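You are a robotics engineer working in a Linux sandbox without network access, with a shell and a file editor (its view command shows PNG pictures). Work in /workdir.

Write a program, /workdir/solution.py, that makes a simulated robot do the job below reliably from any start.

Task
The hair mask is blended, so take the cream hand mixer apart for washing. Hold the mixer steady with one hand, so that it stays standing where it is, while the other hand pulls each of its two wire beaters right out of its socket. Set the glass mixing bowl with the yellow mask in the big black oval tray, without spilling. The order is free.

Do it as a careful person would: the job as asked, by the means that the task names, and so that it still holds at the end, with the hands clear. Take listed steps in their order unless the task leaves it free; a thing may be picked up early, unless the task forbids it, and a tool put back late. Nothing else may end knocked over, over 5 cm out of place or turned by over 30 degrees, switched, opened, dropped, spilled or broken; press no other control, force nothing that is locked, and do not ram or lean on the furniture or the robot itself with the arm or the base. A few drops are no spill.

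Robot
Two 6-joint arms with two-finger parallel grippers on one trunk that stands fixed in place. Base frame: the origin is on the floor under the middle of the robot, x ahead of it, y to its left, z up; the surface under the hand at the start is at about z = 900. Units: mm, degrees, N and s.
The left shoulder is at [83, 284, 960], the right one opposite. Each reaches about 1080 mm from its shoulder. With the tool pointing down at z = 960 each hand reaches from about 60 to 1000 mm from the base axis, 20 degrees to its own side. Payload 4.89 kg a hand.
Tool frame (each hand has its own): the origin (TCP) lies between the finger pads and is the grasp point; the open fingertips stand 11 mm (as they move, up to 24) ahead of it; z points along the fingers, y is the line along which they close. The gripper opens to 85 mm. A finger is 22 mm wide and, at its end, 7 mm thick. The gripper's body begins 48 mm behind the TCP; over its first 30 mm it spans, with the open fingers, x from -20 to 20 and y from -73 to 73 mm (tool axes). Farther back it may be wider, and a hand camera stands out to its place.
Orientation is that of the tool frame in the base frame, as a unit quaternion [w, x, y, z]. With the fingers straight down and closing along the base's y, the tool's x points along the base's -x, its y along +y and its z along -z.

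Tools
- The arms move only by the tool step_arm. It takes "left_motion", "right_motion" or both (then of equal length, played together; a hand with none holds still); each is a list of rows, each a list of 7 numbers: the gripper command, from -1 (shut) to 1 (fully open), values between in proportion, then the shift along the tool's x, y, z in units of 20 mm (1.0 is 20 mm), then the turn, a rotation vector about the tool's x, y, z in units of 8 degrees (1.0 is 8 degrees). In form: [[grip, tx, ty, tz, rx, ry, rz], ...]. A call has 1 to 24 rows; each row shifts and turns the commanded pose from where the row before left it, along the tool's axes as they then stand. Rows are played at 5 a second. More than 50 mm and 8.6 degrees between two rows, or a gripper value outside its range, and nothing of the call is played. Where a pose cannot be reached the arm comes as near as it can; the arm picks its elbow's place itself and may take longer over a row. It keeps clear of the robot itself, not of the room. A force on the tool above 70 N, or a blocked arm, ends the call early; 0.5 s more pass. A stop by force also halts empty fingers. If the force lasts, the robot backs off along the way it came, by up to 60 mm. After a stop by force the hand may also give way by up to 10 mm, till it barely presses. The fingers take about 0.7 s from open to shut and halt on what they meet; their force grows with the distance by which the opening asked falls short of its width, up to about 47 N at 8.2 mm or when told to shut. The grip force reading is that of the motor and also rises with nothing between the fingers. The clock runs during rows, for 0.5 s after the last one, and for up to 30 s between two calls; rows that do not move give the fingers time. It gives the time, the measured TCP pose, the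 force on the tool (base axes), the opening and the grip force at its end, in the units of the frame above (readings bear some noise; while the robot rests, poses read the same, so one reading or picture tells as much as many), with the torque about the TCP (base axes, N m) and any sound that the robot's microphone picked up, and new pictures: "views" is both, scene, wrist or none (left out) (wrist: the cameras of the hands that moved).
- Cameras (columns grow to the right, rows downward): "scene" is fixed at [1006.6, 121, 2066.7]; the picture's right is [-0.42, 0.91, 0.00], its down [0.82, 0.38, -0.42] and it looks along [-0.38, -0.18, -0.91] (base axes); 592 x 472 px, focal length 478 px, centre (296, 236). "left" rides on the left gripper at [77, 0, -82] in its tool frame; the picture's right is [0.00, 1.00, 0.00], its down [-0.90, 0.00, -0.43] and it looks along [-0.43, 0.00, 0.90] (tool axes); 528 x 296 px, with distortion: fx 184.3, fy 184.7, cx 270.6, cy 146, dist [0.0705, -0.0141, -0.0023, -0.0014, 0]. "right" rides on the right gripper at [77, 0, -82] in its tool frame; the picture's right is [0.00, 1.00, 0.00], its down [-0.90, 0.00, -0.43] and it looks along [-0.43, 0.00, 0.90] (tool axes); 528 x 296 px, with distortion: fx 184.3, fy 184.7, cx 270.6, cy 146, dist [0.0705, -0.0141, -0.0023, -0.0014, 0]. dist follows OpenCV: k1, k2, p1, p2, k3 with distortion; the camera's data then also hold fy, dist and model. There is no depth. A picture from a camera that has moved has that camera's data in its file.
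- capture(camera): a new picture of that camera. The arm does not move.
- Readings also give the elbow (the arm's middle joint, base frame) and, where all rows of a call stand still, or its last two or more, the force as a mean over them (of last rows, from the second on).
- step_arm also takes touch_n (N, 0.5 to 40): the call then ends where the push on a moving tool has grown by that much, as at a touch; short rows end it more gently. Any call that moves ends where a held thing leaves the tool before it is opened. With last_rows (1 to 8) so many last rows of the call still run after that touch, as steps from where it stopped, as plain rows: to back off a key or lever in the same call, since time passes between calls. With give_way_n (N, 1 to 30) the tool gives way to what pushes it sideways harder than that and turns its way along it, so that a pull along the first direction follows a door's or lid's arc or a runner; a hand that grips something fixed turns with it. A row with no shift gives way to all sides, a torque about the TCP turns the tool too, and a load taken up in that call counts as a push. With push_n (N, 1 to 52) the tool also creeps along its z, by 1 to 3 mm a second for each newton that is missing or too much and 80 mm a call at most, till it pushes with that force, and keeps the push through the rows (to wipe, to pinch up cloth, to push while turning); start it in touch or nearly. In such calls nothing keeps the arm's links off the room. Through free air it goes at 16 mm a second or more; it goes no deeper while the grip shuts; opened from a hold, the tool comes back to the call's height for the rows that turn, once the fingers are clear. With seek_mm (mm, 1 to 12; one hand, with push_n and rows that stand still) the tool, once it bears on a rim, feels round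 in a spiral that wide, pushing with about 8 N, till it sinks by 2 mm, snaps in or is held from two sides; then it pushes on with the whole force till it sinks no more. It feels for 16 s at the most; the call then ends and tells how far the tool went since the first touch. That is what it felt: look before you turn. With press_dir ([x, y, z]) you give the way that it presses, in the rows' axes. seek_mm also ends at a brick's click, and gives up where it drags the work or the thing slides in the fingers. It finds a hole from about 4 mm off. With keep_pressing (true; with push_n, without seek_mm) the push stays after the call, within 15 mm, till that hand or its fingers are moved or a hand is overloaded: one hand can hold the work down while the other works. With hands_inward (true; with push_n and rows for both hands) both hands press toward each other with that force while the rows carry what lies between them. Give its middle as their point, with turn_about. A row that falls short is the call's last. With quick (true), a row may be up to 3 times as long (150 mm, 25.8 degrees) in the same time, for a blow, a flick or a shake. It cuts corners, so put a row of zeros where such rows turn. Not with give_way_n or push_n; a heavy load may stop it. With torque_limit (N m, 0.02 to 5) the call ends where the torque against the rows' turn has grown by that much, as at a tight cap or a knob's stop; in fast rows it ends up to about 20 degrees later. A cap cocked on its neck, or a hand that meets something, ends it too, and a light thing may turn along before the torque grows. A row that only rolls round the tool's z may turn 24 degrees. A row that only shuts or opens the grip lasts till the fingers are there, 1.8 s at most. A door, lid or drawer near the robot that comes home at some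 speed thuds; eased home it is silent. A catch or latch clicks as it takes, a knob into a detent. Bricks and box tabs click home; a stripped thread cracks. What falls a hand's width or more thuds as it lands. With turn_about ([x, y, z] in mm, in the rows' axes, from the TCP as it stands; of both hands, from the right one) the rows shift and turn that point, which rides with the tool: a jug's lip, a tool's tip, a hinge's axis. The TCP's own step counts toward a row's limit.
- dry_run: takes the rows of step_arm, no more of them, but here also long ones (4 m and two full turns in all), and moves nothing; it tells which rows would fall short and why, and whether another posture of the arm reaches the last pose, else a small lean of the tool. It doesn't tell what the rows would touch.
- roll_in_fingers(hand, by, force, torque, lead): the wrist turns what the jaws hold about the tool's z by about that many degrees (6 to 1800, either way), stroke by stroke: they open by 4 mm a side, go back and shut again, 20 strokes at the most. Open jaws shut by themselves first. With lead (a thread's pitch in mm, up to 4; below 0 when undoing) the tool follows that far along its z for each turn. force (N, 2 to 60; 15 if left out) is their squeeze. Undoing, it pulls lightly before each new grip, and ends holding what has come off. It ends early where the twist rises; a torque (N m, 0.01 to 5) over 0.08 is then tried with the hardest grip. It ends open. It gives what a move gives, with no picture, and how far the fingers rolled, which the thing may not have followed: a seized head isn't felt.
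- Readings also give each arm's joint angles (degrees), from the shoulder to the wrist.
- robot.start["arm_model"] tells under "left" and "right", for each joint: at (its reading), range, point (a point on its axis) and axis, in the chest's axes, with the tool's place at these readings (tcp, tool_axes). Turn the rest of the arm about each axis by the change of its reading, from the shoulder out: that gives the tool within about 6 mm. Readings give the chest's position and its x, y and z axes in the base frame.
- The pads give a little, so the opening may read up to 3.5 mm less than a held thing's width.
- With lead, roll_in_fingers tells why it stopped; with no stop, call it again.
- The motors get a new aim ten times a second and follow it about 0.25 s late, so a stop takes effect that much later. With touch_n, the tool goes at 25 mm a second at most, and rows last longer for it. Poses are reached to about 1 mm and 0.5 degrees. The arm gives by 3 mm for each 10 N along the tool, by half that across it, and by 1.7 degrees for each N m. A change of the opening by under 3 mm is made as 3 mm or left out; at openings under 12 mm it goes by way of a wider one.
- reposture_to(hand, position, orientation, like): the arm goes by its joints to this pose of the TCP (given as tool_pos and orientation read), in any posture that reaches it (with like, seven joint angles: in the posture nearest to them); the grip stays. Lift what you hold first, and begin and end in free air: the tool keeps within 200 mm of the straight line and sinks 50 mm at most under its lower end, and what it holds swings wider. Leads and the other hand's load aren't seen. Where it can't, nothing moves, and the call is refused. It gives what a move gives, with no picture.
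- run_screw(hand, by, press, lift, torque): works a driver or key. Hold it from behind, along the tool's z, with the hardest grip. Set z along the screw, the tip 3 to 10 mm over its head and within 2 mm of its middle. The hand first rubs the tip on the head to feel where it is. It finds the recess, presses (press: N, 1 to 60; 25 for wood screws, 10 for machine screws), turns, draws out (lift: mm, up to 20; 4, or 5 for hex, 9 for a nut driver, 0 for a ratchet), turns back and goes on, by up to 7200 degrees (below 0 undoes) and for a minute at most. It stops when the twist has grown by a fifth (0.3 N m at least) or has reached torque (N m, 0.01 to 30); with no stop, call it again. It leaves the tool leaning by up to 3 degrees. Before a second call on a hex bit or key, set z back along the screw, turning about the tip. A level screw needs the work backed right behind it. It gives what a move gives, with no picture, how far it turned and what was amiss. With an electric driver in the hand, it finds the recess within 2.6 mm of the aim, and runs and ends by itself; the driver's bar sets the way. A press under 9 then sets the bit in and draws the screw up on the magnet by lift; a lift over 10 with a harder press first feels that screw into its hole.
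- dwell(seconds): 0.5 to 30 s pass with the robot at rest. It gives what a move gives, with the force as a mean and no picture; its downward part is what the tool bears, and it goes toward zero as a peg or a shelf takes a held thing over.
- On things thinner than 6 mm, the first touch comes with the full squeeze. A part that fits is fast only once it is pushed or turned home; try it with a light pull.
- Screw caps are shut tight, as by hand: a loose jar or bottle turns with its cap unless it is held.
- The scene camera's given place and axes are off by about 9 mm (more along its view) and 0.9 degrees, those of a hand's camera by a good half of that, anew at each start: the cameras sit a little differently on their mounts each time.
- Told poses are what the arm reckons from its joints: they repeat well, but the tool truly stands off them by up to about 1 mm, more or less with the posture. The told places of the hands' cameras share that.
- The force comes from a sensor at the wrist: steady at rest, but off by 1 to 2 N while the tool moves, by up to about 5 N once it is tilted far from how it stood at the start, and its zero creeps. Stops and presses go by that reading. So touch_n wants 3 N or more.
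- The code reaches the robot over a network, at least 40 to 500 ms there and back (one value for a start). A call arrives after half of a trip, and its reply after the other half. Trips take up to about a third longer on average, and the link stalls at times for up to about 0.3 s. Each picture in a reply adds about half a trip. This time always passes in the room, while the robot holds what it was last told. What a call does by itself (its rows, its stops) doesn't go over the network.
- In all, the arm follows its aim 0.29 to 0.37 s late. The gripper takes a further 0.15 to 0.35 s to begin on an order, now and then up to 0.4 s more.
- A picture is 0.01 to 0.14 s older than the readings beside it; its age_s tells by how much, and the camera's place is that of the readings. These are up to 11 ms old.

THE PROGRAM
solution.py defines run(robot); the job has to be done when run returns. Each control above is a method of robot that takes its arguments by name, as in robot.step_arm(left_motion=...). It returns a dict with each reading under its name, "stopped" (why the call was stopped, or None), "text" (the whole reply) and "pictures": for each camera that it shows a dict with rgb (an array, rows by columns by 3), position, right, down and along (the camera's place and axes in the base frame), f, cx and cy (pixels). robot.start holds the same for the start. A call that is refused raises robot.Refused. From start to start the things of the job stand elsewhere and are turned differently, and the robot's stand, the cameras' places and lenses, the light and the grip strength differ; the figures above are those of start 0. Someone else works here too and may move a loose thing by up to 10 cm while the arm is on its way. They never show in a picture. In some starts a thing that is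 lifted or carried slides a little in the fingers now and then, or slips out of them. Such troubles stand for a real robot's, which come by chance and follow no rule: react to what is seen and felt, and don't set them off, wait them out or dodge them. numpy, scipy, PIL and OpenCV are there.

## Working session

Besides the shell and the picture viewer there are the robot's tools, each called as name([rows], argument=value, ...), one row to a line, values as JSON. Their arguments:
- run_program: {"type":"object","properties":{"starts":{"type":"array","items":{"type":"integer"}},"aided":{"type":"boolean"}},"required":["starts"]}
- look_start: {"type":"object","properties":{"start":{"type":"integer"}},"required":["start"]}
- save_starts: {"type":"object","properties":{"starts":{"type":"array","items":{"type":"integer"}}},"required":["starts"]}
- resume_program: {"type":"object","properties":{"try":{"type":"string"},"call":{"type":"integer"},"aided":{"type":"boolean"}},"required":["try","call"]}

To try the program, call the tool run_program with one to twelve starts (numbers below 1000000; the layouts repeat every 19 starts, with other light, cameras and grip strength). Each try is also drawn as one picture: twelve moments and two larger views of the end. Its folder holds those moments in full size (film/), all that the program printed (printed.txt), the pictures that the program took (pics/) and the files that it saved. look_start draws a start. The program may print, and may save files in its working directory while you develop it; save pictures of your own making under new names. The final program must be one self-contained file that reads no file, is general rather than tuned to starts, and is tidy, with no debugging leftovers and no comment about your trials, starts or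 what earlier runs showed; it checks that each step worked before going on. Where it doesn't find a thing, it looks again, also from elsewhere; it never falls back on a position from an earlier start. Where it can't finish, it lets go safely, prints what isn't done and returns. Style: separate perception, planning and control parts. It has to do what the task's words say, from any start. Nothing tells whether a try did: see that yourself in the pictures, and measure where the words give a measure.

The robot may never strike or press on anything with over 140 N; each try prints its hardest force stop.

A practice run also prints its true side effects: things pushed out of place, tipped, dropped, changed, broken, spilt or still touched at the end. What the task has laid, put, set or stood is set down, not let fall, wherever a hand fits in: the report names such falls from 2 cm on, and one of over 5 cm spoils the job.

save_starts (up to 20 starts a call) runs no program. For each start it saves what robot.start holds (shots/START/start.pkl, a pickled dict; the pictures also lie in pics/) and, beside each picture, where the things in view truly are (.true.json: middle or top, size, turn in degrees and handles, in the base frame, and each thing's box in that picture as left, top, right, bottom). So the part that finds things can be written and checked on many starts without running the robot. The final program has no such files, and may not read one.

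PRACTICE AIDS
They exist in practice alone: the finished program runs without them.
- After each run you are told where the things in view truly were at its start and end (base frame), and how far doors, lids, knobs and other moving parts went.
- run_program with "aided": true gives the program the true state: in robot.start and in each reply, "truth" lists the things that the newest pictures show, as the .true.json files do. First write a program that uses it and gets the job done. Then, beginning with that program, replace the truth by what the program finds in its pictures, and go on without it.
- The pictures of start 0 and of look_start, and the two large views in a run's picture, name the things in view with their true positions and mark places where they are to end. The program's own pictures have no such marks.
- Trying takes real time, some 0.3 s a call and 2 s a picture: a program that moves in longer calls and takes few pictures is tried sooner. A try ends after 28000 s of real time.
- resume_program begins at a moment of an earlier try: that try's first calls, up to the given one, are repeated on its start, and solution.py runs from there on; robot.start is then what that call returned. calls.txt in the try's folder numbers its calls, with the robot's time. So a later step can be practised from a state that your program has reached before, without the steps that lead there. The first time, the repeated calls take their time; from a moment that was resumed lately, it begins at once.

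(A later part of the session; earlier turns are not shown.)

```bash
cd /workdir/dev; sed -n 1,330p src/2_perception.py
```

```text
# ======================================================================================
# Perception
# ======================================================================================

# Ranges of (paleness, greenness, brightness), each measured from the counter's own colour.
COLOURS = {
    "counter": ((-0.3, -0.08, -1.5), (0.2, 0.07, 2)),
    "yellow": ((-0.4, 0.08, -1.0), (0.22, 0.3, 2)),
    "cream": ((0.2, 0.0, -0.5), (0.55, 0.17, 2)),
    "green": ((0.28, 0.18, -1.3), (1.1, 0.7, 2)),
    "black": ((0.25, -0.15, -4), (1.1, 0.15, -0.55)),
}


def smooth(image, sigma):
    return cv2.GaussianBlur(image.astype(np.float32), (0, 0), sigma)


def log_light(rgb):
    return np.log(rgb.astype(np.float32) + 8)


def sample(image, pixels):
    """Values of a float image at pixels of shape (rows, columns, 2); zero outside the image."""
    return cv2.remap(image, np.clip(pixels, -9, 9999).astype(np.float32), None, cv2.INTER_LINEAR)


class Camera:
    """Projection of one picture; `mount` is the error of its told place and axes."""

    def __init__(self, picture, mount):
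        told = np.column_stack([picture["right"], picture["down"], picture["along"]])
        self.position = np.asarray(picture["position"], float) + told @ mount[:3]
        self.axes = told @ rotation(mount[3:])
        self.focal = np.array([picture["f"], picture.get("fy", picture["f"])])
        self.centre = np.array([picture["cx"], picture["cy"]])
        self.distortion = np.asarray(picture.get("dist", np.zeros(5)), float)

    def ideal(self, points):
        local = (points - self.position) @ self.axes
        return np.clip(local[..., :2] / np.maximum(local[..., 2:], 1e-3), -50, 50)

    def project(self, points):
        x, y = np.moveaxis(self.ideal(points), -1, 0)
        k1, k2, p1, p2, k3 = self.distortion
        r2 = np.minimum(x * x + y * y, 3.0)
        radial = 1 + r2 * (k1 + r2 * (k2 + r2 * k3))
        bent = [x * radial + 2 * p1 * x * y + p2 * (r2 + 2 * x * x),
                y * radial + 2 * p2 * x * y + p1 * (r2 + 2 * y * y)]
        return np.stack(bent, -1) * self.focal + self.centre


class EdgeCue:
    """How clearly (0 to 1) a channel rises along given normals."""

    def __init__(self, channel, contrast):
        self.slopes = np.dstack(np.gradient(smooth(channel, 0.8) / contrast)[::-1])

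    def __call__(self, pixels, normals):
        rise = np.maximum((sample(self.slopes, pixels) * normals).sum(-1), 0)
        return rise / (1 + rise)


class LineCue:
    """How clearly (0 to 1) a thin line crosses given normals; light lines count by `light`."""

    def __init__(self, channel, sigma, light):
        down, right = np.gradient(smooth(channel, sigma) / 0.02)
        self.bends = np.dstack([np.gradient(right, axis=1), np.gradient(right, axis=0),
                                np.gradient(down, axis=0)])
        self.light = light

    def __call__(self, pixels, normals):
        x, y = normals.T
        bend = (sample(self.bends, pixels) * np.column_stack([x * x, 2 * x * y, y * y])).sum(-1)
        strength = np.maximum(bend, -self.light * bend)
        return strength / (1 + strength)


@dataclass
class Contour:
    """Model points with their tangents; in a picture, an edge rises to the tangents' right."""
    points: np.ndarray
    tangents: np.ndarray
    cue: object


def line(a, b, count, cue):
    return Contour(np.linspace(a, b, count), np.tile(unit(np.subtract(b, a)), (count, 1)), cue)


class ContourFit:
    """Fits the parameters x of `project(points, x)` so that contours meet their cues."""

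    def __init__(self, contours, project):
        self.contours, self.project = contours, project
        self.points = np.vstack([c.points for c in contours])
        self.tangents = np.vstack([c.tangents for c in contours])
        self.cuts = np.cumsum([len(c.points) for c in contours])[:-1]

    def linearise(self, x):
        pixels = self.project(self.points, x)
        along = unit(self.project(self.points + 0.1 * self.tangents, x) - pixels)
        slopes = [(self.project(self.points, x + 0.01 * e) - pixels) / 0.01 for e in np.eye(len(x))]
        return pixels, along[:, ::-1] * [-1, 1], np.stack(slopes, -1)

    def respond(self, pixels, normals):
        parts = zip(self.contours, np.split(pixels, self.cuts, 1), np.split(normals, self.cuts))
        return np.hstack([contour.cue(p, n) for contour, p, n in parts])

    def search(self, x, reach, step):
        """The best parameters on a grid of +-reach round x."""
        grid = lattice(*[np.arange(-r, r + 1e-6, s) for r, s in np.broadcast(reach, step)])
        pixels, normals, slopes = self.linearise(x)
        scores = [self.respond(pixels + np.tensordot(part, slopes, (1, 2)), normals).mean(1)
                  for part in np.array_split(grid, len(grid) // 1000 + 1)]
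        return x + grid[np.argmax(np.concatenate(scores))]

    def match(self, pixels, normals, window):
        """For each point the offset to the nearest clear cue, and a weight for it."""
        offsets = np.arange(-3 * window - 1, 3 * window + 1.1, 0.5)
        response = self.respond(pixels + offsets[:, None, None] * normals, normals)
        before, here, after = response[:-2], response[1:-1], response[2:]
        sharpness = np.maximum(2 * here - before - after, 1e-6)
        peaks = offsets[1:-1, None] + 0.25 * (after - before) / sharpness
        merit = (here > before) * (here >= after) * here * np.exp(-0.5 * (peaks / window) ** 2)
        best = merit.argmax(0), np.arange(len(pixels))
        return np.where(merit[best] > 0, peaks[best], 0), merit[best]

    def refine(self, x, prior, spread, windows=(3, 2, 2, 1.5, 1.5, 1, 1)):
        """Robust least squares from x; gives the parameters and each contour's support (0 to 1)."""
        stiffness = 1 / np.asarray(spread, float) ** 2
        for window in windows:
            pixels, normals, slopes = self.linearise(x)
            offsets, merit = self.match(pixels, normals, window)
            rows = np.einsum("npk,np->nk", slopes, normals)
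            x = x + np.linalg.solve(rows.T @ (rows * merit[:, None]) + np.diag(stiffness),
                                    rows.T @ (offsets * merit) + stiffness * (prior - x))
        return x, np.array([part.mean() for part in np.split(merit, self.cuts)])


class Eye:
    """One camera. That of a hand learns how it sits from the open fingers in its pictures."""

    # Edges of the finger on the tool's +y side, when fully open.
    FINGER_EDGES = [((11.7, 48.1, 7.7), (11.7, 44.3, 7.7), 6),
                    ((6.3, 42.55, 10.9), (-4.6, 42.55, 10.9), 8),
                    ((-10, 42.55, 5.4), (-10, 42.55, -24.3), 20),
                    ((-10, 43.5, -26.1), (-10, 45.2, -26.1), 3),
                    ((11.7, 43.8, -24.6), (11.7, 43.8, 4.3), 20),
                    ((11.7, 48.1, -26.3), (11.7, 44.9, -26.3), 6),
                    ((11.7, 49.2, -7.6), (11.7, 49.2, -22.9), 10)]

    def __init__(self):
        self.mount = np.zeros(6)
        self.calibrated = False
        self.brightest = 0

    def calibrate(self, picture):
        """The fingers stay put while the background changes, so the brightest values show them."""
        self.brightest = np.maximum(self.brightest, picture["rgb"].mean(2))
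        cue = EdgeCue(log_light(self.brightest), 0.06)
        mirror = np.array([1, -1, 1])
        edges = [line(a, b, count, cue) for a, b, count in self.FINGER_EDGES]
        edges += [line(b * mirror, a * mirror, count, cue) for a, b, count in self.FINGER_EDGES]
        in_tool = {**picture, **HAND_CAMERA}
        fit = ContourFit(edges, lambda points, mount: Camera(in_tool, mount).project(points))
        start = fit.search(np.zeros(6), (12, 12, 18, 0, 0, 0), (1, 1, 2, 1, 1, 1))
        mount, support = fit.refine(start, np.zeros(6), (3, 3, 5.5, 0.33, 0.33, 0.38))
        if support.mean() > 0.55:
            self.mount, self.calibrated = mount, True


class View:
    """One picture, with the channels that the finders read."""

    def __init__(self, picture, eye):
        self.picture, self.eye = picture, eye
        light = log_light(picture["rgb"])
        self.brightness = light.mean(2)
        self.coolness = light[..., 2] - light[..., 0]
        self.tones = self.tones_from_counter(picture["rgb"])

    @staticmethod
    def tones_from_counter(rgb):
        """The counter is the commonest warm colour; going by it takes out cast and exposure."""
        light = log_light(smooth(rgb, 0.8))
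        ratios, brightness = np.diff(light, axis=2), light.mean(2)
        warmth = np.maximum(rgb[..., 0].astype(float) - rgb[..., 2], 0)
        counts, bins, _ = np.histogram2d(*ratios.reshape(-1, 2).T, bins=75,
                                         range=[(-1.25, 0.25)] * 2, weights=warmth.ravel())
        peak = np.unravel_index(smooth(counts, 1.5).argmax(), counts.shape)
        ratios -= bins[list(peak)] + 0.01
        brightness -= np.median(brightness[np.linalg.norm(ratios, axis=2) < 0.08])
        paleness = ratios @ (0.55, 0.83) - 0.08 * brightness
        return np.dstack([paleness, ratios @ (0.86, -0.5), brightness]).astype(np.float32)

    @property
    def camera(self):
        return Camera(self.picture, self.eye.mount)

    def mask(self, *colours):
        masks = [cv2.inRange(self.tones, *COLOURS[colour]) > 0 for colour in colours]
        return np.any(masks, 0).astype(np.float32)

    def shows(self, mask, points):
        return sample(mask, self.camera.project(points))

    def fit(self, contours):
        camera = self.camera
        return ContourFit(contours, lambda points, pose: camera.project(placed(points, pose)))


def locate(view, marks, step, yaws, least):
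    """The pose on the counter at which groups of (mask, points) all agree best, or None."""
    anchor = marks[0][1].mean(0)
    cells = lattice(*[np.arange(*span, step) for span in WORK_AREA], [COUNTER + anchor[2]])
    cells = cells[view.shows(marks[0][0], cells.reshape(-1, len(np.arange(*WORK_AREA[1], step)), 3)).ravel() > 0.5]
    found = []
    for yaw in yaws:
        turn = rotation(yaw * UP).T
        places, scores = cells[:30000], np.ones(len(cells[:30000]))
        for mask, points in marks:
            if len(places):
                scores = scores * view.shows(mask, places[:, None] + (points - anchor) @ turn).mean(1)
                places, scores = places[scores > least], scores[scores > least]
        found.append(np.column_stack([places - anchor @ turn, np.full(len(places), yaw), scores]))
    found = np.vstack(found)
    if not len(found):
        return None
    best = found[found[:, 4].argmax()]
    found[:, 3] = best[3] + (found[:, 3] - best[3] + 180) % 360 - 180
    ties = (found[:, 4] > 0.93 * best[4]) & (apart(found, best) < 40) & (abs(found[:, 3] - best[3]) < 25)
    view.score = best[4]
    return found[ties, :4].mean(0)


@dataclass
class Mixer:
    pose: np.ndarray
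    seated: list  # the sides whose beater is in its socket


def spot_mixer(view):
    """The mixer's rough pose from the colours of its top, or None."""
    cream, green = view.mask("cream"), view.mask("green")
    marks = [(cream, lattice((-54, -42, -30), (-22, 0, 22), [176])),
             (green, lattice([-9], (-20, -10, 0, 10, 20), [173])),
             (cream, lattice((-76, -86, -96, -104), (-4, 4), [160])),
             (cv2.dilate(green, np.ones((3, 3))), lattice([-117], (-5, 5), [155])),
             (1 - np.maximum(cream, green), lattice((-40, -100), (-65, 65), [176]))]
    return locate(view, marks, 4, range(0, 360, 5), 0.3)


def body_outline(camera, pose, cue):
    """The outline of the mixer's body, a rounded box, as the camera sees it."""
    slopes = np.radians(np.linspace(-88, 88, 45))[:, None, None]
    sphere = (np.cos(slopes) * ring(72) + np.sin(slopes) * UP).reshape(-1, 3)
    body = BODY_MIDDLE + BODY_HALF * np.sign(sphere) * np.abs(sphere) ** BODY_POWERS
    flat = camera.ideal(placed(body, pose)).astype(np.float32)
    hull = cv2.convexHull(flat, returnPoints=False)[:, 0]
    hull = np.append(hull, hull[0])
    lengths = np.append(0, np.cumsum(apart(flat[hull[1:]], flat[hull[:-1]])))
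    at = np.interp((np.arange(80) + 0.5) / 80 * lengths[-1], lengths, np.arange(len(hull)))
    a, b = body[hull[at.astype(int)]], body[hull[at.astype(int) + 1]]
    return Contour(a + (b - a) * (at % 1)[:, None], unit(b - a), cue)


def shaft_lines(view, sides):
    wire = LineCue(view.brightness, 1.8, light=1)
    return [line((12, y, SHAFT_HEIGHT), (130, y, SHAFT_HEIGHT), 30, wire) for y in sides]


def measure_mixer(view, guess, sides=SHAFT_SIDES, reach=(8, 8, 0, 5)):
    """The mixer's pose near a guess, from its outline and the shafts on the given sides, or None."""
    edge, shafts = EdgeCue(view.coolness, 0.04), shaft_lines(view, sides)
    pose = view.fit([body_outline(view.camera, guess, edge), *shafts]).search(guess, reach, 1)
    fit = view.fit([body_outline(view.camera, pose, edge), *shafts])
    pose, support = fit.refine(pose, (*pose[:2], COUNTER, pose[3]), (20, 20, 1, 2))
    view.debug = support
    return pose if support[0] > 0.35 else None


def seated_beaters(view, mixer):
    """The sides on which a shaft is seen to stand out of the mixer."""
    _, support = view.fit(shaft_lines(view, SHAFT_SIDES)).refine(mixer, mixer, (1, 1, 1, 0.3), (1, 1))
    view.debug = support
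    return [side for side, seen in zip(SHAFT_SIDES, support) if seen > 0.35]


def spot_bowl(view):
    """The bowl's rough pose from the disc of the mask, or None."""
    yellow = view.mask("yellow")
    disc = np.vstack([ring(12) * share * MASK_RADIUS for share in (0.3, 0.6, 0.85)])
    marks = [(yellow, disc + MASK_HEIGHT * UP),
             (1 - yellow, ring(24) * 1.25 * MASK_RADIUS + MASK_HEIGHT * UP)]
    return locate(view, marks, 3, [0], 0.4)


def rim_contour(view):
    spokes = ring(90)
    return Contour(spokes * RIM_RADIUS + RIM_HEIGHT * UP, np.cross(UP, spokes),
                   LineCue(view.brightness, 1.0, light=0.5))


def holds_mask(view, bowl):
    disc = np.stack([ring(12) * share * MASK_RADIUS for share in (0.3, 0.6)]) + MASK_HEIGHT * UP
    return view.shows(view.mask("yellow"), placed(disc, bowl)).mean() > 0.4


def measure_bowl(view, guess, reach=(14, 14, 0, 0)):
    """The bowl's pose near a guess, from its rim, or None."""
    fit = view.fit([rim_contour(view)])
    pose = fit.search(guess, reach, 1)
    pose, support = fit.refine(pose, pose, (20, 20, 2, 1))
    view.debug = support
    return pose if support[0] > 0.35 and holds_mask(view, pose) else None


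def mask_patch(view, bowl, shifts):
    """The look of the mask's surface, were the bowl shifted by each of the shifts."""
    disc = lattice(range(-70, 71, 2), range(-70, 71, 2), [MASK_HEIGHT])
    disc = placed(disc[apart(disc, (0, 0)) < 70], bowl)
    patches = view.shows(np.clip(view.tones[..., 1], 0.03, 0.12), disc + shifts[:, None])
    return unit(patches - patches.mean(1, keepdims=True))


def measure_slide(view, bowl, fingers, reference):
    """How far a held bowl has slid along the fingers since the reference patch; inf if it is gone."""
    slides = np.arange(-5, 30, 0.5)
```

```bash
cd /workdir/dev; sed -n 331,800p src/2_perception.py
```

```text
    likeness = mask_patch(view, bowl, slides[:, None] * fingers) @ reference
    view.debug = likeness.max()
    return slides[likeness.argmax()] if likeness.max() > 0.55 else np.inf


def measure_beater(view, guess):
    """The pose of a beater that lies on the counter near a guess, or None."""
    wire = LineCue(view.brightness, 1.2, light=0.5)
    fit = view.fit([line((-15, 0, 4), (70, 0, 13), 30, wire), line((80, 0, 14), (140, 0, 20), 20, wire)])
    pose = fit.search(guess, (20, 20, 0, 12), 2)
    pose, support = fit.refine(pose, guess, (10, 10, 1, 10))
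    view.debug = support
    return pose if support.min() > 0.3 else None


def find_tray(view):
    """The tray's pose from its black oval and the outline of that against the counter, or None."""
    black, counter, oval = view.mask("black"), view.mask("counter"), ring(72) * TRAY_HALF
    inside = np.vstack([oval[::4] * share for share in (0.4, 0.7, 0.9)])
    marks = [(black, inside + 20 * UP), (counter, oval[::2] * 1.16 + 20 * UP)]
    guess = locate(view, marks, 14, range(0, 180, 10), 0.5)
    if guess is None:
        return None
    tangents = unit(np.roll(oval, -1, 0) - np.roll(oval, 1, 0))
    fit = view.fit([Contour(oval + (TRAY_HEIGHT - 5) * UP, tangents, EdgeCue(counter - black, 0.3))])
    pose = fit.search(guess, (36, 36, 0, 12), (4, 4, 1, 2))
    pose, support = fit.refine(pose, pose, (30, 30, 0.1, 10), windows=(4, 3, 3, 3))
    view.debug = support
    return pose if support[0] > 0.42 else None


class Sight:
    """Takes pictures, keeps the hands' cameras calibrated and remembers their latest overviews."""

    def __init__(self, robot, finger_width):
        self.robot, self.finger_width = robot, finger_width
        self.eyes = {name: Eye() for name in ("scene", "left", "right")}
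        self.overviews = []
        self.first = [self.read(name, robot.start["pictures"][name]) for name in self.eyes]

    def look(self, name):
        return self.read(name, self.robot.capture(camera=name)["pictures"][name])

    def read(self, name, picture):
        view = View(picture, self.eyes[name])
        if name != "scene":
            if self.finger_width(name) > 84.3:
                view.eye.calibrate(picture)
            if view.camera.position[2] > COUNTER + 370:
                self.overviews = self.overviews[-3:] + [view]
        return view
```

```bash
cd /workdir/dev; cat src/3_planning.py
```

```text
# ======================================================================================
# Planning
# ======================================================================================

CELL = 10
GRID = np.stack(np.meshgrid(*[np.arange(*span, CELL) for span in WORK_AREA], indexing="ij"), -1)

HANDLE_GRASP = (-92, 0, SHAFT_HEIGHT + 4)
SHAFT_GRASP_X, SHAFT_DEPTH = 55, 9
RIM_GRASP_RADIUS, RIM_GRASP_HEIGHT, RIM_GRASP_TILT = 78.5, 65, 23
CARRY_GAP, RIM_GAP = 15, 13
BOWL_PARTS = [(np.zeros(3), 62, 20), (np.zeros(3), RIM_RADIUS, 55)]


def viewpoint(target, camera_side, distance):
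    """A tool pose, fingers down, whose camera has the target in clear view from above."""
    axes = tool_axes(-UP, camera_side)
    return target - axes @ (distance * unit((-0.24, 0, 1)) + HAND_CAMERA["position"]), axes


def handle_grasp(mixer):
    return placed(HANDLE_GRASP, mixer), tool_axes(-UP, -heading(mixer[3]))


def shaft_grasp(mixer, side):
    return (placed((SHAFT_GRASP_X, side, SHAFT_HEIGHT + SHAFT_DEPTH), mixer),
            tool_axes(-UP, heading(mixer[3])))


def laying_pose(place):
    """The tool's pose when a beater touches down at a place, its cage tilted up as it will lie."""
    along, tilt = heading(place[3]), np.radians(8)
    return placed((SHAFT_GRASP_X, 0, 24), place), tool_axes(np.sin(tilt) * along - np.cos(tilt) * UP, along)


@dataclass
class RimGrip:
    """A pinch on the bowl's wall: where round the rim, and to which side the hand's camera stands."""
    azimuth: float
    turn: int

    @property
    def axes(self):
        out, tilt = heading(self.azimuth), np.radians(RIM_GRASP_TILT)
        return tool_axes(-np.sin(tilt) * out - np.cos(tilt) * UP, self.turn * np.cross(out, UP))

    @property
    def offset(self):
        return RIM_GRASP_RADIUS * heading(self.azimuth) + RIM_GRASP_HEIGHT * UP

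    @property
    def parts(self):
        """Outer finger, gripper and camera as discs: (offset from the bowl, radius, least height)."""
        out = heading(self.azimuth)
        return [(92 * out, 22, 30), (125 * out, 45, 80), (111 * out + 77 * self.axes[:, 0], 28, 115)]


def rim_distance(points, tray):
    """Distance of points from the tray's rim as seen from above; negative inside."""
    local = relative(np.dstack([points[..., 0], points[..., 1], 0 * points[..., 0]]), tray)
    distance = apart(local[..., None, :], ring(120) * TRAY_HALF).min(-1)
    inside = apart(local / TRAY_HALF, (0, 0)) < 1
    return np.where(inside, -distance, distance).reshape(points.shape[:-1])


def carry_legs(route, tray):
    """Places of the bowl's underside, in legs that end low: it goes high only over the tray's rim."""
    high, low = TRAY_HEIGHT + RIM_GAP, TRAY_FLOOR + CARRY_GAP
    heights = np.interp(rim_distance(route, tray), (-130, -95, 95, 130), (low, high, high, CARRY_GAP))
    ends = [1]
    for i in range(2, len(route)):
        if heights[i - 1] <= low and (i - ends[-1] >= 7 or heights[i] > low):
            ends.append(i)
    return np.split(np.column_stack([route, COUNTER + heights]), ends)


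def sits_in_tray(bowl, tray):
    return apart(relative(bowl[:3], tray) / TRAY_HALF, (0, 0)) < 0.3


def known_obstacles(mixer, laid):
    """The mixer and the beaters as upright cylinders of (place, radius, height)."""
    shaft = range(BEATER_SPAN[0], BEATER_SPAN[1], 14)
    known = [(placed((x, 0, 0), pose), CAGE_RADIUS, 2 * CAGE_RADIUS) for pose in laid for x in shaft]
    if mixer is not None:
        known += [(placed((x, 0, 0), mixer.pose), radius, 180)
                  for x, radius in ((-33, 44), (-80, 18), (-112, 20))]
        known += [(placed((x, y, 0), mixer.pose), CAGE_RADIUS, 180) for y in mixer.seated for x in shaft]
    return known


class Surroundings:
    """The free room over the counter: a ray that ends on bare counter is free all along."""

    def __init__(self, views, bowl, tray, known):
        self.sights = [(view, view.mask("counter", "yellow")) for view in views]
        self.own = (apart(GRID, bowl) < RIM_RADIUS + 8) | (rim_distance(GRID, tray) < 80)
        self.known = known
        bare = ndimage.binary_opening(self.seen_free(0), np.ones((5, 5))) | self.own
        hull = cv2.convexHull(cv2.findNonZero(bare.astype(np.uint8)))
        self.counter = cv2.fillConvexPoly(np.zeros(bare.shape, np.uint8), hull, 1) > 0
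        self.clearances = {}

    def seen_free(self, height):
        points = np.dstack([GRID, np.full(GRID.shape[:2], COUNTER + height)])
        return np.max([view.shows(mask, points) for view, mask in self.sights], 0) > 0.5

    def clearance(self, height):
        """Signed distance to what stands that high. The counter's edge counts only low down."""
        if height not in self.clearances:
            taken = ~self.seen_free(height) & ~self.own
            if height > 5:
                taken = ndimage.binary_opening(taken, np.ones((2, 2)))
            if height > 2 * CAGE_RADIUS:
                taken &= ndimage.binary_erosion(self.counter, iterations=6)
            for point, radius, top in self.known:
                if top >= height:
                    taken |= apart(GRID, point) < radius
            distance = ndimage.distance_transform_edt
            self.clearances[height] = CELL * (distance(~taken) - distance(taken))
        return self.clearances[height]

    def gaps(self, parts):
        """For each cell, the least gap round discs of (offset, radius, height) set there."""
        return np.min([ndimage.shift(self.clearance(height), -offset[:2] / CELL, order=1, mode="nearest")
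                       - radius for offset, radius, height in parts], 0)


def cell_of(point):
    cell = np.round((np.asarray(point)[:2] - GRID[0, 0]) / CELL).astype(int)
    return tuple(np.clip(cell, 0, np.subtract(GRID.shape[:2], 1)))


def cheapest_route(costs, start, goal):
    """The cheapest way over the grid, as points 25 mm apart, and its cost."""
    index = np.arange(costs.size).reshape(costs.shape)
    links = [(index[:-1], index[1:], 1), (index[:, :-1], index[:, 1:], 1),
             (index[:-1, :-1], index[1:, 1:], 1.41), (index[:-1, 1:], index[1:, :-1], 1.41)]
    a, b, length = (np.concatenate([part.ravel() for part in parts])
                    for parts in zip(*[np.broadcast_arrays(*link) for link in links]))
    weights = CELL * length * (costs.flat[a] + costs.flat[b]) / 2
    graph = sparse.csr_matrix((weights, (a, b)), shape=(costs.size, costs.size))
    totals, onward = csgraph.dijkstra(graph, False, index[cell_of(goal)], return_predecessors=True)
    cells = [index[cell_of(start)]]
    while onward[cells[-1]] >= 0:
        cells.append(onward[cells[-1]])
    way = np.vstack([start[:2], GRID.reshape(-1, 2)[cells[1:-1]], goal[:2]]).astype(np.float32)
    corners = cv2.approxPolyDP(way, 7, False)[:, 0]
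    lengths = np.append(0, np.cumsum(apart(corners[1:], corners[:-1])))
    at = np.linspace(0, lengths[-1], int(lengths[-1] // 25) + 2)[1:]
    return np.column_stack([np.interp(at, lengths, c) for c in corners.T]), totals[cells[0]]


def crowding(gaps):
    return (np.maximum(40 - gaps, 0) / 10) ** 2


def plan_carries(surroundings, bowl, goal, shoulder):
    """Ways to grip the bowl and take it to the goal, as (grip, route), the roomiest first."""
    round_bowl = crowding(surroundings.gaps(BOWL_PARTS))
    plans = []
    for grip in itertools.starmap(RimGrip, itertools.product(range(0, 360, 20), (1, -1))):
        if grip.axes[0, 0] < 0.2:
            gaps = surroundings.gaps(grip.parts)
            route, cost = cheapest_route(1 + round_bowl + crowding(gaps), bowl, goal)
            facing = heading(grip.azimuth)[:2] @ unit(shoulder[:2] - bowl[:2])
            plans.append((cost + 100 * crowding(gaps[cell_of(bowl)]) - 300 * facing, grip, route))
    return [plan[1:] for plan in sorted(plans, key=lambda plan: plan[0])]


def plan_resting_places(surroundings, mixer, bowl, tray):
    """Poses in which to lay a beater: on bare counter, off the bowl's way, the nearest first."""
    route, _ = cheapest_route(1 + crowding(surroundings.gaps(BOWL_PARTS)), bowl, tray)
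    along = heading(mixer[3])
    across = np.cross(UP, along)
    parts = [(x * along, 22, 2) for x in (*range(BEATER_SPAN[0], BEATER_SPAN[1], 28), 136)]
    parts += [(SHAFT_GRASP_X * along + y * across, 30, 55) for y in (-40, 40)]
    parts += [((SHAFT_GRASP_X + 77) * along, 30, 90)]
    off_route = np.min([apart(GRID + x * along[:2], point) for x in (BEATER_SPAN[0], 60, BEATER_SPAN[1])
                        for point in [bowl, *route]], 0) - RIM_RADIUS - 30
    gaps = np.minimum(surroundings.gaps(parts), off_route)
    costs = apart(GRID, mixer) + 80 * crowding(gaps)
    usable = (gaps > 10) & ((GRID - mixer[:2]) @ along[:2] > 100)
    return [np.array([*cell, COUNTER, mixer[3]]) for cell in GRID[usable][np.argsort(costs[usable])]]
```

```bash
cd /workdir/dev; cat src/4_control.py
```

```text
# ======================================================================================
# Control
# ======================================================================================

SIDE = {"left": 1, "right": -1}
OTHER = {"left": "right", "right": "left"}
SHOULDER = {hand: np.array([83, 284 * side, 960]) for hand, side in SIDE.items()}
OPEN = 85
TRAVEL_HEIGHT = COUNTER + 235
NEUTRAL = tool_axes(-UP, np.array([-1.0, 0, 0]))


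class Trouble(Exception):
    """A part of the job cannot be finished."""


class Arms:
    """Moves the hands along straight lines in the base frame."""

    def __init__(self, robot):
        self.robot, self.reading = robot, robot.start
        self.opening = {hand: OPEN for hand in SIDE}

    def position(self, hand):
        return np.array(self.reading[f"{hand}_tool_pos"], float)

    def axes(self, hand):
        return Rotation.from_quat(np.roll(self.reading[f"{hand}_orientation"], -1)).as_matrix()

    def width(self, hand):
        return self.reading[f"{hand}_width"]

    def force(self, hand):
        return np.array(self.reading[f"{hand}_ft_force"], float)

    def row(self, hand, shift=(0, 0, 0), turn=(0, 0, 0)):
        return [self.opening[hand] / OPEN * 2 - 1, *(float(v) / 20 for v in shift),
                *(float(v) / 8 for v in turn)]

    def rows(self, hand, poses, stride, swing=8):
        """Rows that lead through poses of (position, axes), in steps of `stride` and `swing` at most."""
        position, axes = self.position(hand), self.axes(hand)
        rows = []
        for next_position, next_axes in poses:
            shift = next_position - position
            turn = Rotation.from_matrix(axes.T @ next_axes).as_rotvec(degrees=True)
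            count = int(max(np.linalg.norm(shift) / stride, np.linalg.norm(turn) / swing)) + 1
            rows += [self.row(hand, shift @ axes @ rotation(turn * i / count) / count, turn / count)
                     for i in range(count)]
            position, axes = next_position, next_axes
        return rows

    def play(self, hand, rows, **options):
        """Plays rows; tells whether they all ran."""
        for start in range(0, len(rows), 24):
            self.reading = self.robot.step_arm(**{f"{hand}_motion": rows[start:start + 24]}, **options)
            if self.reading["stopped"]:
                return False
        return True

    def follow(self, hand, points, axes=None, stride=45, **options):
        """Goes through points and comes to rest; tells whether the hand arrived."""
        axes = self.axes(hand) if axes is None else axes
        rows = self.rows(hand, [(point, axes) for point in points], stride) + [self.row(hand)] * 2
        return self.play(hand, rows, **options) and np.linalg.norm(self.position(hand) - points[-1]) < 10

    def move(self, hand, position, axes=None, **options):
        return self.follow(hand, [position], axes, **options)

    def reach_in(self, hand, position, axes):
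        """The last stretch to a grasp, which ends at any touch; tells whether the hand arrived."""
        return self.move(hand, position, axes, stride=15, touch_n=7)

    def touch_down(self, hand, depth):
        """Lowers what the hand holds until it bears on something; tells whether it did."""
        rows = self.rows(hand, [(self.position(hand) - depth * UP, self.axes(hand))], 3)
        return not self.play(hand, rows, touch_n=3)

    def grip(self, hand, opening):
        """Drives the fingers toward an opening; gives the width at which they stand."""
        self.opening[hand] = opening
        self.play(hand, [self.row(hand)])
        return self.width(hand)

    def withdraw(self, hand):
        """Draws the hand back along its fingers, up to the height at which it may travel."""
        rise = TRAVEL_HEIGHT - self.position(hand)[2]
        if rise > 20:
            fingers = self.axes(hand)[:, 2]
            self.move(hand, self.position(hand) + fingers / fingers[2] * rise)

    def legs(self, hand, position, axes):
        """A wide turn goes by way of the wrist's middle position."""
        if axes[:, 0] @ self.axes(hand)[:, 0] > -0.2:
            return [(position, axes)]
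        return [((self.position(hand) + position) / 2, NEUTRAL), (position, axes)]

    def travel(self, hand, position, axes):
        """Takes the empty hand over everything on the counter, and opens it; tells whether it arrived."""
        self.withdraw(hand)
        self.opening[hand] = OPEN
        rows = self.rows(hand, self.legs(hand, position, axes), 45) + [self.row(hand)] * 2
        arrived = self.play(hand, rows) and np.linalg.norm(self.position(hand) - position) < 10
        if self.width(hand) < OPEN - 0.7:
            self.grip(hand, OPEN)
        return arrived

    def park(self, hand):
        place = np.array([380, 580 * SIDE[hand], COUNTER + 350])
        if np.linalg.norm(self.position(hand) - place) > 20:
            self.travel(hand, place, NEUTRAL)

    def reaches(self, hand, position, axes):
        """Whether the hand could go there, with some reach to spare."""
        above = position + 20 * unit(position - SHOULDER[hand]) + 60 * UP
        poses = self.legs(hand, above, axes) + [(above - 60 * UP, axes)]
        reply = self.robot.dry_run(**{f"{hand}_motion": self.rows(hand, poses, 150, 30)})
        return f"{hand} hand would fall short" not in reply
```

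```bash
cd /workdir/dev; cat src/5_job.py
```

```text
# ======================================================================================
# The job
# ======================================================================================


class Job:
    def __init__(self, robot):
        self.arms = Arms(robot)
        self.sight = Sight(robot, self.arms.width)
        self.loaded = set()  # hands that have something in the air
        self.mixer = None
        self.laid = []
        self.bowl = self.tray = None

    # ---- Finding things ----

    def look_from(self, hand, position, axes):
        self.arms.travel(hand, position, axes)
        return self.sight.look(hand)

    def overview(self, hand, point):
        return self.look_from(hand, *viewpoint(np.array([*point[:2], COUNTER]), NEUTRAL[:, 0], 420))

    def lookouts(self, last_seen):
        """Views in which to search, from the handy ones to a sweep of the whole counter."""
        yield self.sight.look("scene")
        for hand in SIDE:
            self.arms.park(hand)
        yield self.sight.look("scene")
        places = [] if last_seen is None else [last_seen]
        for place in places + list(lattice((450, 700), (-450, -150, 150, 450))):
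            hand = "left" if place[1] > 0 else "right"
            self.arms.park(OTHER[hand])
            yield self.overview(hand, place)
            self.arms.park(hand)

    def search(self, finder, name, last_seen=None):
        for view in self.lookouts(last_seen):
            pose = finder(view)
            if pose is not None:
                return pose
        raise Trouble(f"the {name} was not found")

    def home_in(self, hand, name, guess, lookout, spot, measure):
        """Looks from the lookout that goes with a thing's pose, until the thing is seen where expected."""
        for _ in range(6):
            view = self.look_from(hand, *lookout(guess))
            rough = spot(view)
            pose = None if rough is None else measure(view, rough)
            debug("home", name, hand, guess, rough, pose, getattr(view, "debug", None), view.eye.calibrated, view.eye.mount)
            if pose is None:
                guess = self.search(spot, name, guess)
                self.arms.park(OTHER[hand])
            elif view.eye.calibrated and apart(pose, guess) < 25:
                return pose, view
            else:
                guess = pose
        raise Trouble(f"the {name} could not be measured")

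    # ---- The beaters ----

    def take_out_beaters(self):
        self.mixer = Mixer(self.search(spot_mixer, "mixer"), list(SHAFT_SIDES))
        self.bowl = self.search(spot_bowl, "bowl")
        self.tray = self.search(find_tray, "tray")
        holder = "right" if heading(self.mixer.pose[3])[1] > 0 else "left"
        puller = OTHER[holder]
        self.overview(puller, placed((330, 100 * SIDE[puller], 0), self.mixer.pose))
        self.inspect_mixer(holder)
        for _ in range(4):
            if self.hold_mixer(holder):
                for _ in SHAFT_SIDES:
                    if not self.move_beater(puller):
                        break
            self.arms.park(puller)
            self.let_go(holder, 50)
            self.inspect_mixer(holder)
            if not self.mixer.seated:
                return
        raise Trouble("a beater is still in its socket")

    def inspect_mixer(self, holder):
        """Measures the mixer from above its handle, where the shafts stand out against the counter."""
        def lookout(pose):
            position, axes = handle_grasp(pose)
            return position + 90 * UP, axes

        pose, view = self.home_in(holder, "mixer", self.mixer.pose, lookout, spot_mixer, measure_mixer)
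        self.mixer = Mixer(pose, seated_beaters(view, pose))
        debug("mixer", self.mixer, view.debug)

    def hold_mixer(self, hand):
        position, axes = handle_grasp(self.mixer.pose)
        self.arms.move(hand, position + 90 * UP, axes)
        self.arms.grip(hand, 55)
        self.arms.move(hand, position + 60 * UP, axes)
        return (self.arms.reach_in(hand, position, axes)
                and abs(self.arms.grip(hand, 0) - 2 * HANDLE_RADIUS) < 5)

    def surroundings(self, mixer):
        return Surroundings(self.sight.overviews, self.bowl, self.tray, known_obstacles(mixer, self.laid))

    def move_beater(self, hand):
        """Pulls out the beater that is nearer to its resting place and lays it there."""
        if not self.mixer.seated:
            return False
        surroundings = self.surroundings(Mixer(self.mixer.pose, []))
        places = plan_resting_places(surroundings, self.mixer.pose, self.bowl, self.tray)
        place = next((p for p in places[:200:5] if self.arms.reaches(hand, *laying_pose(p))), None)
        if place is None:
            raise Trouble("there is no free place for a beater")
        side = min(self.mixer.seated, key=lambda y: apart(placed((0, y, 0), self.mixer.pose), place))
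        debug("place", place, side)
        if not (self.grasp_shaft(hand, side) and self.pull(hand)):
            self.let_go(hand, 28)
            return False
        self.mixer.seated.remove(side)
        self.lay_beater(hand, place)
        return True

    def grasp_shaft(self, hand, side):
        position, axes = shaft_grasp(self.mixer.pose, side)
        view = self.look_from(hand, position + 75 * UP, axes)
        pose = measure_mixer(view, self.mixer.pose, self.mixer.seated, reach=(4, 4, 0, 1))
        debug("shaft", pose, view.debug, view.eye.calibrated, view.eye.mount)
        if pose is not None and view.eye.calibrated and apart(pose, self.mixer.pose) < 7:
            position = (position + 2 * shaft_grasp(pose, side)[0]) / 3
        self.arms.grip(hand, 28)
        self.arms.move(hand, position + 50 * UP, axes)
        if not self.arms.reach_in(hand, position, axes):
            return False
        self.arms.grip(hand, 0)
        return self.has_shaft(hand)

    def has_shaft(self, hand):
        return abs(self.arms.width(hand) - SHAFT_THICKNESS) < 3

    def pull(self, hand):
        """Draws the beater along its shaft until it hangs free."""
        along = self.arms.axes(hand)[:, 0]
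        resting = self.arms.force(hand)
        for stroke in (46, 15, 15):
            rows = [self.arms.row(hand, (4, 0, 0))] * round(stroke / 4) + [self.arms.row(hand)] * 2
            if not (self.arms.play(hand, rows) and self.has_shaft(hand)):
                return False
            if abs((self.arms.force(hand) - resting) @ along) < 4:
                self.loaded.add(hand)
                return True
        return False

    def lay_beater(self, hand, place):
        position, axes = laying_pose(place)
        above = np.array([*position[:2], self.arms.position(hand)[2]])
        if self.arms.move(hand, above, axes):
            self.arms.move(hand, position + 16 * UP, axes)
        if not self.has_shaft(hand):
            self.loaded.discard(hand)
        self.let_go(hand, 28)
        pose = measure_beater(self.overview(hand, position), place)
        debug("laid", pose)
        self.laid.append(place if pose is None else pose)
        if pose is None:
            print("A beater is out of its socket, but was not seen where it was to be laid.")

    def let_go(self, hand, opening):
        """Sets down what the hand has in the air, opens the fingers and draws them back."""
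        if hand in self.loaded:
            self.arms.touch_down(hand, self.arms.position(hand)[2] - COUNTER - 15)
            self.loaded.discard(hand)
        if self.arms.width(hand) < opening:
            self.arms.grip(hand, opening)
        self.arms.withdraw(hand)

    # ---- The bowl ----

    def put_bowl_in_tray(self):
        for hand in SIDE:
            self.arms.park(hand) if hand == "left" else None
        if self.bowl is None:
            self.bowl = self.search(spot_bowl, "bowl")
        self.tray = self.search(find_tray, "tray", self.tray)
        carrier = "left" if self.tray[1] > 0 else "right"
        self.overview(carrier, (self.bowl + self.tray) / 2 - (200, 0, 0, 0))
        for _ in range(8):
            self.inspect_bowl(carrier)
            if sits_in_tray(self.bowl, self.tray):
                self.arms.park(carrier)
                self.tray = self.search(find_tray, "tray", self.tray)
                if sits_in_tray(self.bowl, self.tray):
                    return
            hand, grip, route = self.choose_carry(carrier)
            self.arms.park(OTHER[hand])
            if self.grasp_bowl(hand, grip):
                self.carry_bowl(hand, grip, route)
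            self.let_go(hand, 36)
            if hand != carrier:
                self.arms.park(hand)
        raise Trouble("the bowl could not be brought into the tray")

    def inspect_bowl(self, hand):
        def lookout(pose):
            return viewpoint(np.array([*pose[:2], COUNTER]) - 60 * unit([pose[0], pose[1] - 400 * SIDE[hand], 0]), NEUTRAL[:, 0], 400)

        self.bowl, _ = self.home_in(hand, "bowl", self.bowl, lookout, spot_bowl, measure_bowl)

    def choose_carry(self, carrier):
        """The hand, grip and route; a bowl beyond the carrier's reach is first brought nearer."""
        surroundings = self.surroundings(self.mixer)
        goal = self.tray
        for hand in (carrier, OTHER[carrier]):
            plans = plan_carries(surroundings, self.bowl, goal, SHOULDER[hand])
            for grip, route in plans:
                if self.arms.reaches(hand, self.bowl[:3] + grip.offset, grip.axes):
                    debug("carry", hand, grip, route[::4])
                    return hand, grip, route
            goal = plans[0][1][:8][-1]
        raise Trouble("the bowl is out of reach")

    def grasp_bowl(self, hand, grip):
        """Closes in on the rim, looking twice on the way, and pinches it."""
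        fingers = grip.axes[:, 2]
        if not self.arms.travel(hand, self.bowl[:3] + grip.offset - 185 * fingers, grip.axes):
            return False
        self.arms.grip(hand, 36)
        for distance in (70, 0):
            view = self.sight.look(hand)
            pose = measure_bowl(view, self.bowl, reach=(8, 8, 0, 0))
            debug("bowl", pose, view.debug)
            if pose is None:
                return False
            self.bowl = pose
            go = self.arms.move if distance else self.arms.reach_in
            if not go(hand, pose[:3] + grip.offset - distance * fingers, grip.axes):
                return False
        return holds_mask(self.sight.look(hand), self.bowl) and 1.5 < self.arms.grip(hand, 0) < 10

    def carry_bowl(self, hand, grip, route):
        """Carries the bowl leg by leg; stops where it has slid or the tray has been moved."""
        def hanging():
            return np.append(self.arms.position(hand) - grip.offset, 0)

        reference = mask_patch(self.sight.look(hand), hanging(), np.zeros((1, 3)))[0]
        route = np.vstack([self.bowl[:2], route])
        self.loaded.add(hand)
        for leg in carry_legs(route, self.tray):
            if leg[:, 2].max() > COUNTER + TRAY_HEIGHT and self.tray_has_moved():
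                break
            arrived = self.arms.follow(hand, leg + grip.offset, grip.axes, stride=28)
            view = self.sight.look(hand)
            slide = measure_slide(view, hanging(), grip.axes[:, 2], reference)
            debug("leg", leg[-1], arrived, slide, view.debug, self.arms.force(hand))
            self.bowl = hanging() * (1, 1, 0, 0) + (0, 0, COUNTER, 0)
            if slide == np.inf or self.arms.reading["stopped"]:
                self.loaded.discard(hand)
            if not arrived or slide > 5:
                break

    def tray_has_moved(self):
        tray = find_tray(self.sight.look("scene"))
        if tray is None or apart(tray, self.tray) < 25:
            return False
        self.tray = tray
        return True

    def stand_down(self):
        for hand in SIDE:
            self.let_go(hand, 36 if hand in self.loaded else 50)
        for hand in SIDE:
            self.arms.park(hand)


def run(robot):
    job = Job(robot)
    parts = [("take the beaters out", job.take_out_beaters), ("set the bowl in the tray", job.put_bowl_in_tray)]
    for name, part in parts:
        try:
            part()
        except (Trouble, robot.Refused) as reason:
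            print(f"Not done: {name} ({reason}).")
            job.stand_down()
    job.stand_down()
```

```bash
cd /workdir; ls runs; cat runs/007_start7/dbg.txt | cut -c1-220; cat runs/007_start7/printed.txt
```

```text
002_start0
003_start0
004_start1
004_start2
004_start3
004_start4
004_start5
004_start6
004_start7
004_start8
005_start10
005_start11
005_start12
005_start13
005_start14
005_start15
005_start16
005_start17
005_start18
005_start9
006_start0
007_start2
007_start7
   #1 capture scene
   #2 capture scene
   #3 capture scene
   #4 left 6 t 3.5 [385.1, 554.4, 1226.4] F [1.1, 0.1, -0.1] w 85.1 
   #5 capture left
   #6 right 14 t 7.3 [538.9, 141.3, 1145.3] F [0.1, -0.2, 0.1] w 85.1 
   #7 capture right
home mixer right [531.86 233.31 900.    94.44] [544.09 227.88 900.    91.25] [545.74 230.93 900.71  89.8 ] [0.61 0.58 0.63] True [-4.1  -3.11 -4.63  0.14 -0.13 -0.3 ]
mixer Mixer(pose=array([545.74, 230.93, 900.71,  89.8 ]), seated=[21.5, -21.5]) [0.58 0.63]
   #8 right 3 t 9.0 [546.1, 139.1, 1146.2] F [0.0, 0.1, -0.2] w 85.1 
   #9 right 1 t 10.5 [546.0, 139.2, 1146.3] F [-0.3, 0.0, -0.3] w 55.1 
   #10 right 3 t 11.8 [545.0, 138.6, 1115.3] F [0.0, 0.1, -0.1] w 55.1 
   #11 right 6 t 15.3 [545.5, 139.1, 1055.8] F [-0.2, -0.3, 0.7] w 55.1 
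   #12 right 1 t 16.8 [545.4, 139.1, 1055.9] F [-0.5, 0.6, 1.0] w 21.5 
   #13 dry_run every row is in reach
place [720.  490.  900.   89.8] -21.5
   #14 left 14 t 20.6 [569.0, 286.4, 1135.3] F [0.1, 1.6, 0.0] w 85.1 
   #15 capture left
shaft [544.49 228.21 898.51  88.59] [0.42 0.5  0.48] True [ 1.34 -0.66  9.36  0.13  0.21 -0.15]
   #16 left 1 t 22.6 [568.8, 286.5, 1135.4] F [0.2, 1.4, 0.1] w 28.1 
   #17 left 3 t 23.9 [567.2, 283.9, 1109.3] F [0.6, 0.6, 0.4] w 28.1 
   #18 left 6 t 27.0 [567.3, 283.9, 1059.5] F [0.3, 0.6, -0.4] w 28.1 
   #19 left 1 t 28.5 [567.3, 283.9, 1059.5] F [0.1, 0.4, 0.2] w 4.8 
   #20 left 14 t 32.0 [567.5, 331.5, 1059.4] F [0.5, 0.2, -0.4] w 5.2 
   #21 left 8 t 34.3 [719.9, 545.6, 1059.4] F [1.0, 0.1, -0.2] w 4.8 
   #22 left 5 t 36.0 [720.4, 544.7, 939.7] F [0.9, 0.3, -0.2] w 4.8 
   #23 left 9 t 38.1 [720.1, 544.7, 925.8] F [1.2, 0.6, 1.0] w 4.8 stopped in row 8 (left hand): the force on the tool changed by as much as was asked; the commanded pose now lies on the row's line, as far along as the t
   #24 left 1 t 39.5 [720.0, 544.7, 925.8] F [0.8, 0.2, 0.6] w 28.1 
   #25 left 7 t 41.5 [720.3, 515.2, 1135.4] F [0.9, 0.9, -0.2] w 28.1 
   #26 left 14 t 45.0 [700.1, 545.0, 1226.5] F [0.9, 0.9, -0.6] w 85.1 
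   #27 capture left
laid [725.19 489.83 900.01  88.65]
   #28 dry_run every row is in reach
place [440.  340.  900.   89.8] 21.5
   #29 left 14 t 49.1 [525.1, 285.6, 1136.6] F [0.7, 1.3, -0.2] w 85.1 
   #30 capture left
shaft [545.   230.73 900.37  89.36] [0.5  0.59] True [ 1.29 -0.62  9.36  0.17  0.24 -0.15]
   #31 left 1 t 50.9 [525.1, 285.6, 1136.7] F [0.6, 1.5, -0.1] w 28.5 
   #32 left 3 t 52.2 [523.9, 285.6, 1110.6] F [1.5, -0.1, 1.1] w 28.5 
   #33 left 6 t 55.3 [524.4, 285.4, 1060.7] F [0.6, 0.1, 0.5] w 28.5 
   #34 left 1 t 56.8 [524.4, 285.3, 1060.6] F [0.4, 0.2, 0.2] w 5.2 
   #35 left 14 t 60.3 [524.6, 333.9, 1060.8] F [0.1, -0.4, -0.1] w 5.2 
   #36 left 5 t 62.0 [439.9, 394.8, 1060.4] F [1.0, 0.6, 0.2] w 5.2 
   #37 left 5 t 63.7 [440.7, 395.4, 940.0] F [0.7, 0.9, 0.7] w 5.2 
   #38 left 9 t 65.8 [440.8, 395.6, 925.8] F [0.3, 1.0, 0.6] w 5.2 stopped in row 7 (left hand): the force on the tool changed by as much as was asked; the commanded pose now lies on the row's line, as far along as the t
   #39 left 1 t 67.1 [440.8, 395.6, 925.8] F [0.1, 0.5, 0.8] w 28.1 
   #40 left 7 t 69.2 [440.1, 365.3, 1135.5] F [0.9, 0.5, -0.1] w 28.1 
   #41 left 14 t 72.7 [419.3, 395.0, 1226.3] F [1.1, 0.3, -0.6] w 85.1 
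   #42 capture left
laid [441.   339.93 900.    81.87]
   #43 left 7 t 75.1 [378.9, 580.6, 1249.5] F [1.6, 0.7, 0.0] w 85.1 
   #44 right 1 t 76.6 [545.2, 139.4, 1055.9] F [0.5, -0.2, 0.2] w 50.0 
   #45 right 4 t 78.1 [545.5, 139.6, 1135.3] F [-0.2, 0.2, -0.4] w 50.0 
   #46 right 3 t 79.4 [544.8, 139.1, 1145.6] F [0.0, -0.1, -0.3] w 85.1 
   #47 capture right
home mixer right [545.74 230.93 900.71  89.8 ] [549.05 227.67 900.    88.57] [547.22 231.04 900.8   87.51] [0.58 0.14 0.18] True [-4.13 -3.13 -4.63  0.13 -0.12 -0.31]
mixer Mixer(pose=array([547.22, 231.04, 900.8 ,  87.51]), seated=[]) [0.14 0.19]
   #48 capture scene
   #49 right 14 t 83.6 [466.2, 18.3, 1225.8] F [0.7, -0.1, -0.3] w 85.1 
   #50 capture right
   #51 right 9 t 85.7 [522.0, 187.7, 1213.9] F [0.2, -0.4, 0.1] w 85.1 
   #52 capture right
home bowl right [617.09 356.64 900.     0.  ] [625. 349. 900.   0.] [624.53 350.49 901.19  -0.  ] [0.66] True [-4.15 -3.2  -4.61  0.1  -0.1  -0.29]
   #53 dry_run every row is in reach
carry right RimGrip(azimuth=180, turn=1) [[ 639.46  330.72]
 [ 729.61  296.88]
 [ 805.49  234.51]
 [ 803.39  137.52]
 [ 767.86   49.82]
 [ 759.13  -46.51]
 [ 758.13 -145.6 ]
 [ 757.14 -244.69]]
   #54 right 14 t 89.8 [473.2, 349.5, 1136.3] F [0.6, 0.1, -0.3] w 85.1 
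   #55 right 1 t 91.5 [473.2, 349.3, 1136.4] F [0.8, 0.0, -0.2] w 36.6 
   #56 capture right
bowl [623.03 350.24 901.9   -0.  ] [0.63]
   #57 right 5 t 93.4 [517.4, 350.2, 1031.5] F [0.6, -0.5, 0.0] w 36.6 
   #58 capture right
bowl [623.32 350.28 900.74  -0.  ] [0.65]
   #59 right 7 t 97.6 [544.0, 350.2, 966.0] F [0.4, -0.3, -0.2] w 36.6 
   #60 capture right
   #61 right 1 t 100.1 [544.9, 350.3, 965.0] F [0.2, 0.3, -1.1] w 3.3 
   #62 capture right
   #63 right 3 t 102.4 [544.2, 350.1, 980.6] F [0.3, 0.0, -4.9] w 3.3 
   #64 capture right
leg [623.32 350.28 915.  ] True -3.5 0.9644978740199223 [ 0.3  0.  -4.9]
   #65 right 9 t 105.1 [691.5, 269.8, 981.0] F [0.5, 0.0, -4.9] w 3.3 
   #66 capture right
leg [770.45 269.55 915.  ] True -4.0 0.9443215977540309 [ 0.5  0.  -4.9]
   #67 right 9 t 107.8 [723.7, 112.8, 980.9] F [0.4, -0.2, -4.7] w 3.3 
   #68 capture right
leg [801.63 112.81 915.  ] True -3.0 0.9388947144526969 [ 0.4 -0.2 -4.7]
   #69 right 6 t 109.9 [681.4, 28.4, 979.9] F [0.7, 0.1, -5.3] w 3.3 
   #70 capture right
leg [759.88  27.81 915.  ] True -3.0 0.9573703554997302 [ 0.7  0.1 -5.3]
   #71 capture scene
   #72 right 17 t 114.5 [679.4, -269.7, 985.0] F [0.8, -0.1, -4.8] w 3.3 
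   #73 capture right
leg [ 756.89 -269.46  919.  ] True -3.0 0.9101050034214017 [ 0.8 -0.1 -4.8]
   #74 right 4 t 116.2 [677.5, -318.8, 984.4] F [0.5, 0.5, -4.6] w 3.3 
   #75 capture right
leg [ 756.39 -319.    919.  ] True -3.0 0.9149717647285276 [ 0.5  0.5 -4.6]
   #76 right 24 t 118.6 [678.4, -319.1, 968.4] F [0.6, 0.5, -2.7] w 3.3 stopped in row 8 (right hand): the force on the tool changed by as much as was asked; the commanded pose now lies on the row's line, as far along as
   #77 right 1 t 120.1 [678.3, -319.1, 968.4] F [0.2, -0.3, -0.3] w 35.9 
   #78 right 7 t 122.2 [606.6, -319.1, 1135.0] F [0.6, -0.3, -0.3] w 35.9 
   #79 right 14 t 125.7 [680.6, -324.4, 1207.0] F [0.2, -0.2, 0.2] w 85.1 
   #80 capture right
home bowl right [ 756.  -318.8  900.     0. ] [ 759.1 -320.6  900.     0. ] [ 767.31 -320.3   897.98    0.  ] [0.74] True [-4.19 -3.2  -4.63  0.11 -0.09 -0.31]
   #81 right 11 t 128.9 [380.1, -580.0, 1249.6] F [0.5, 0.1, 0.4] w 85.1 
   #82 capture scene
```

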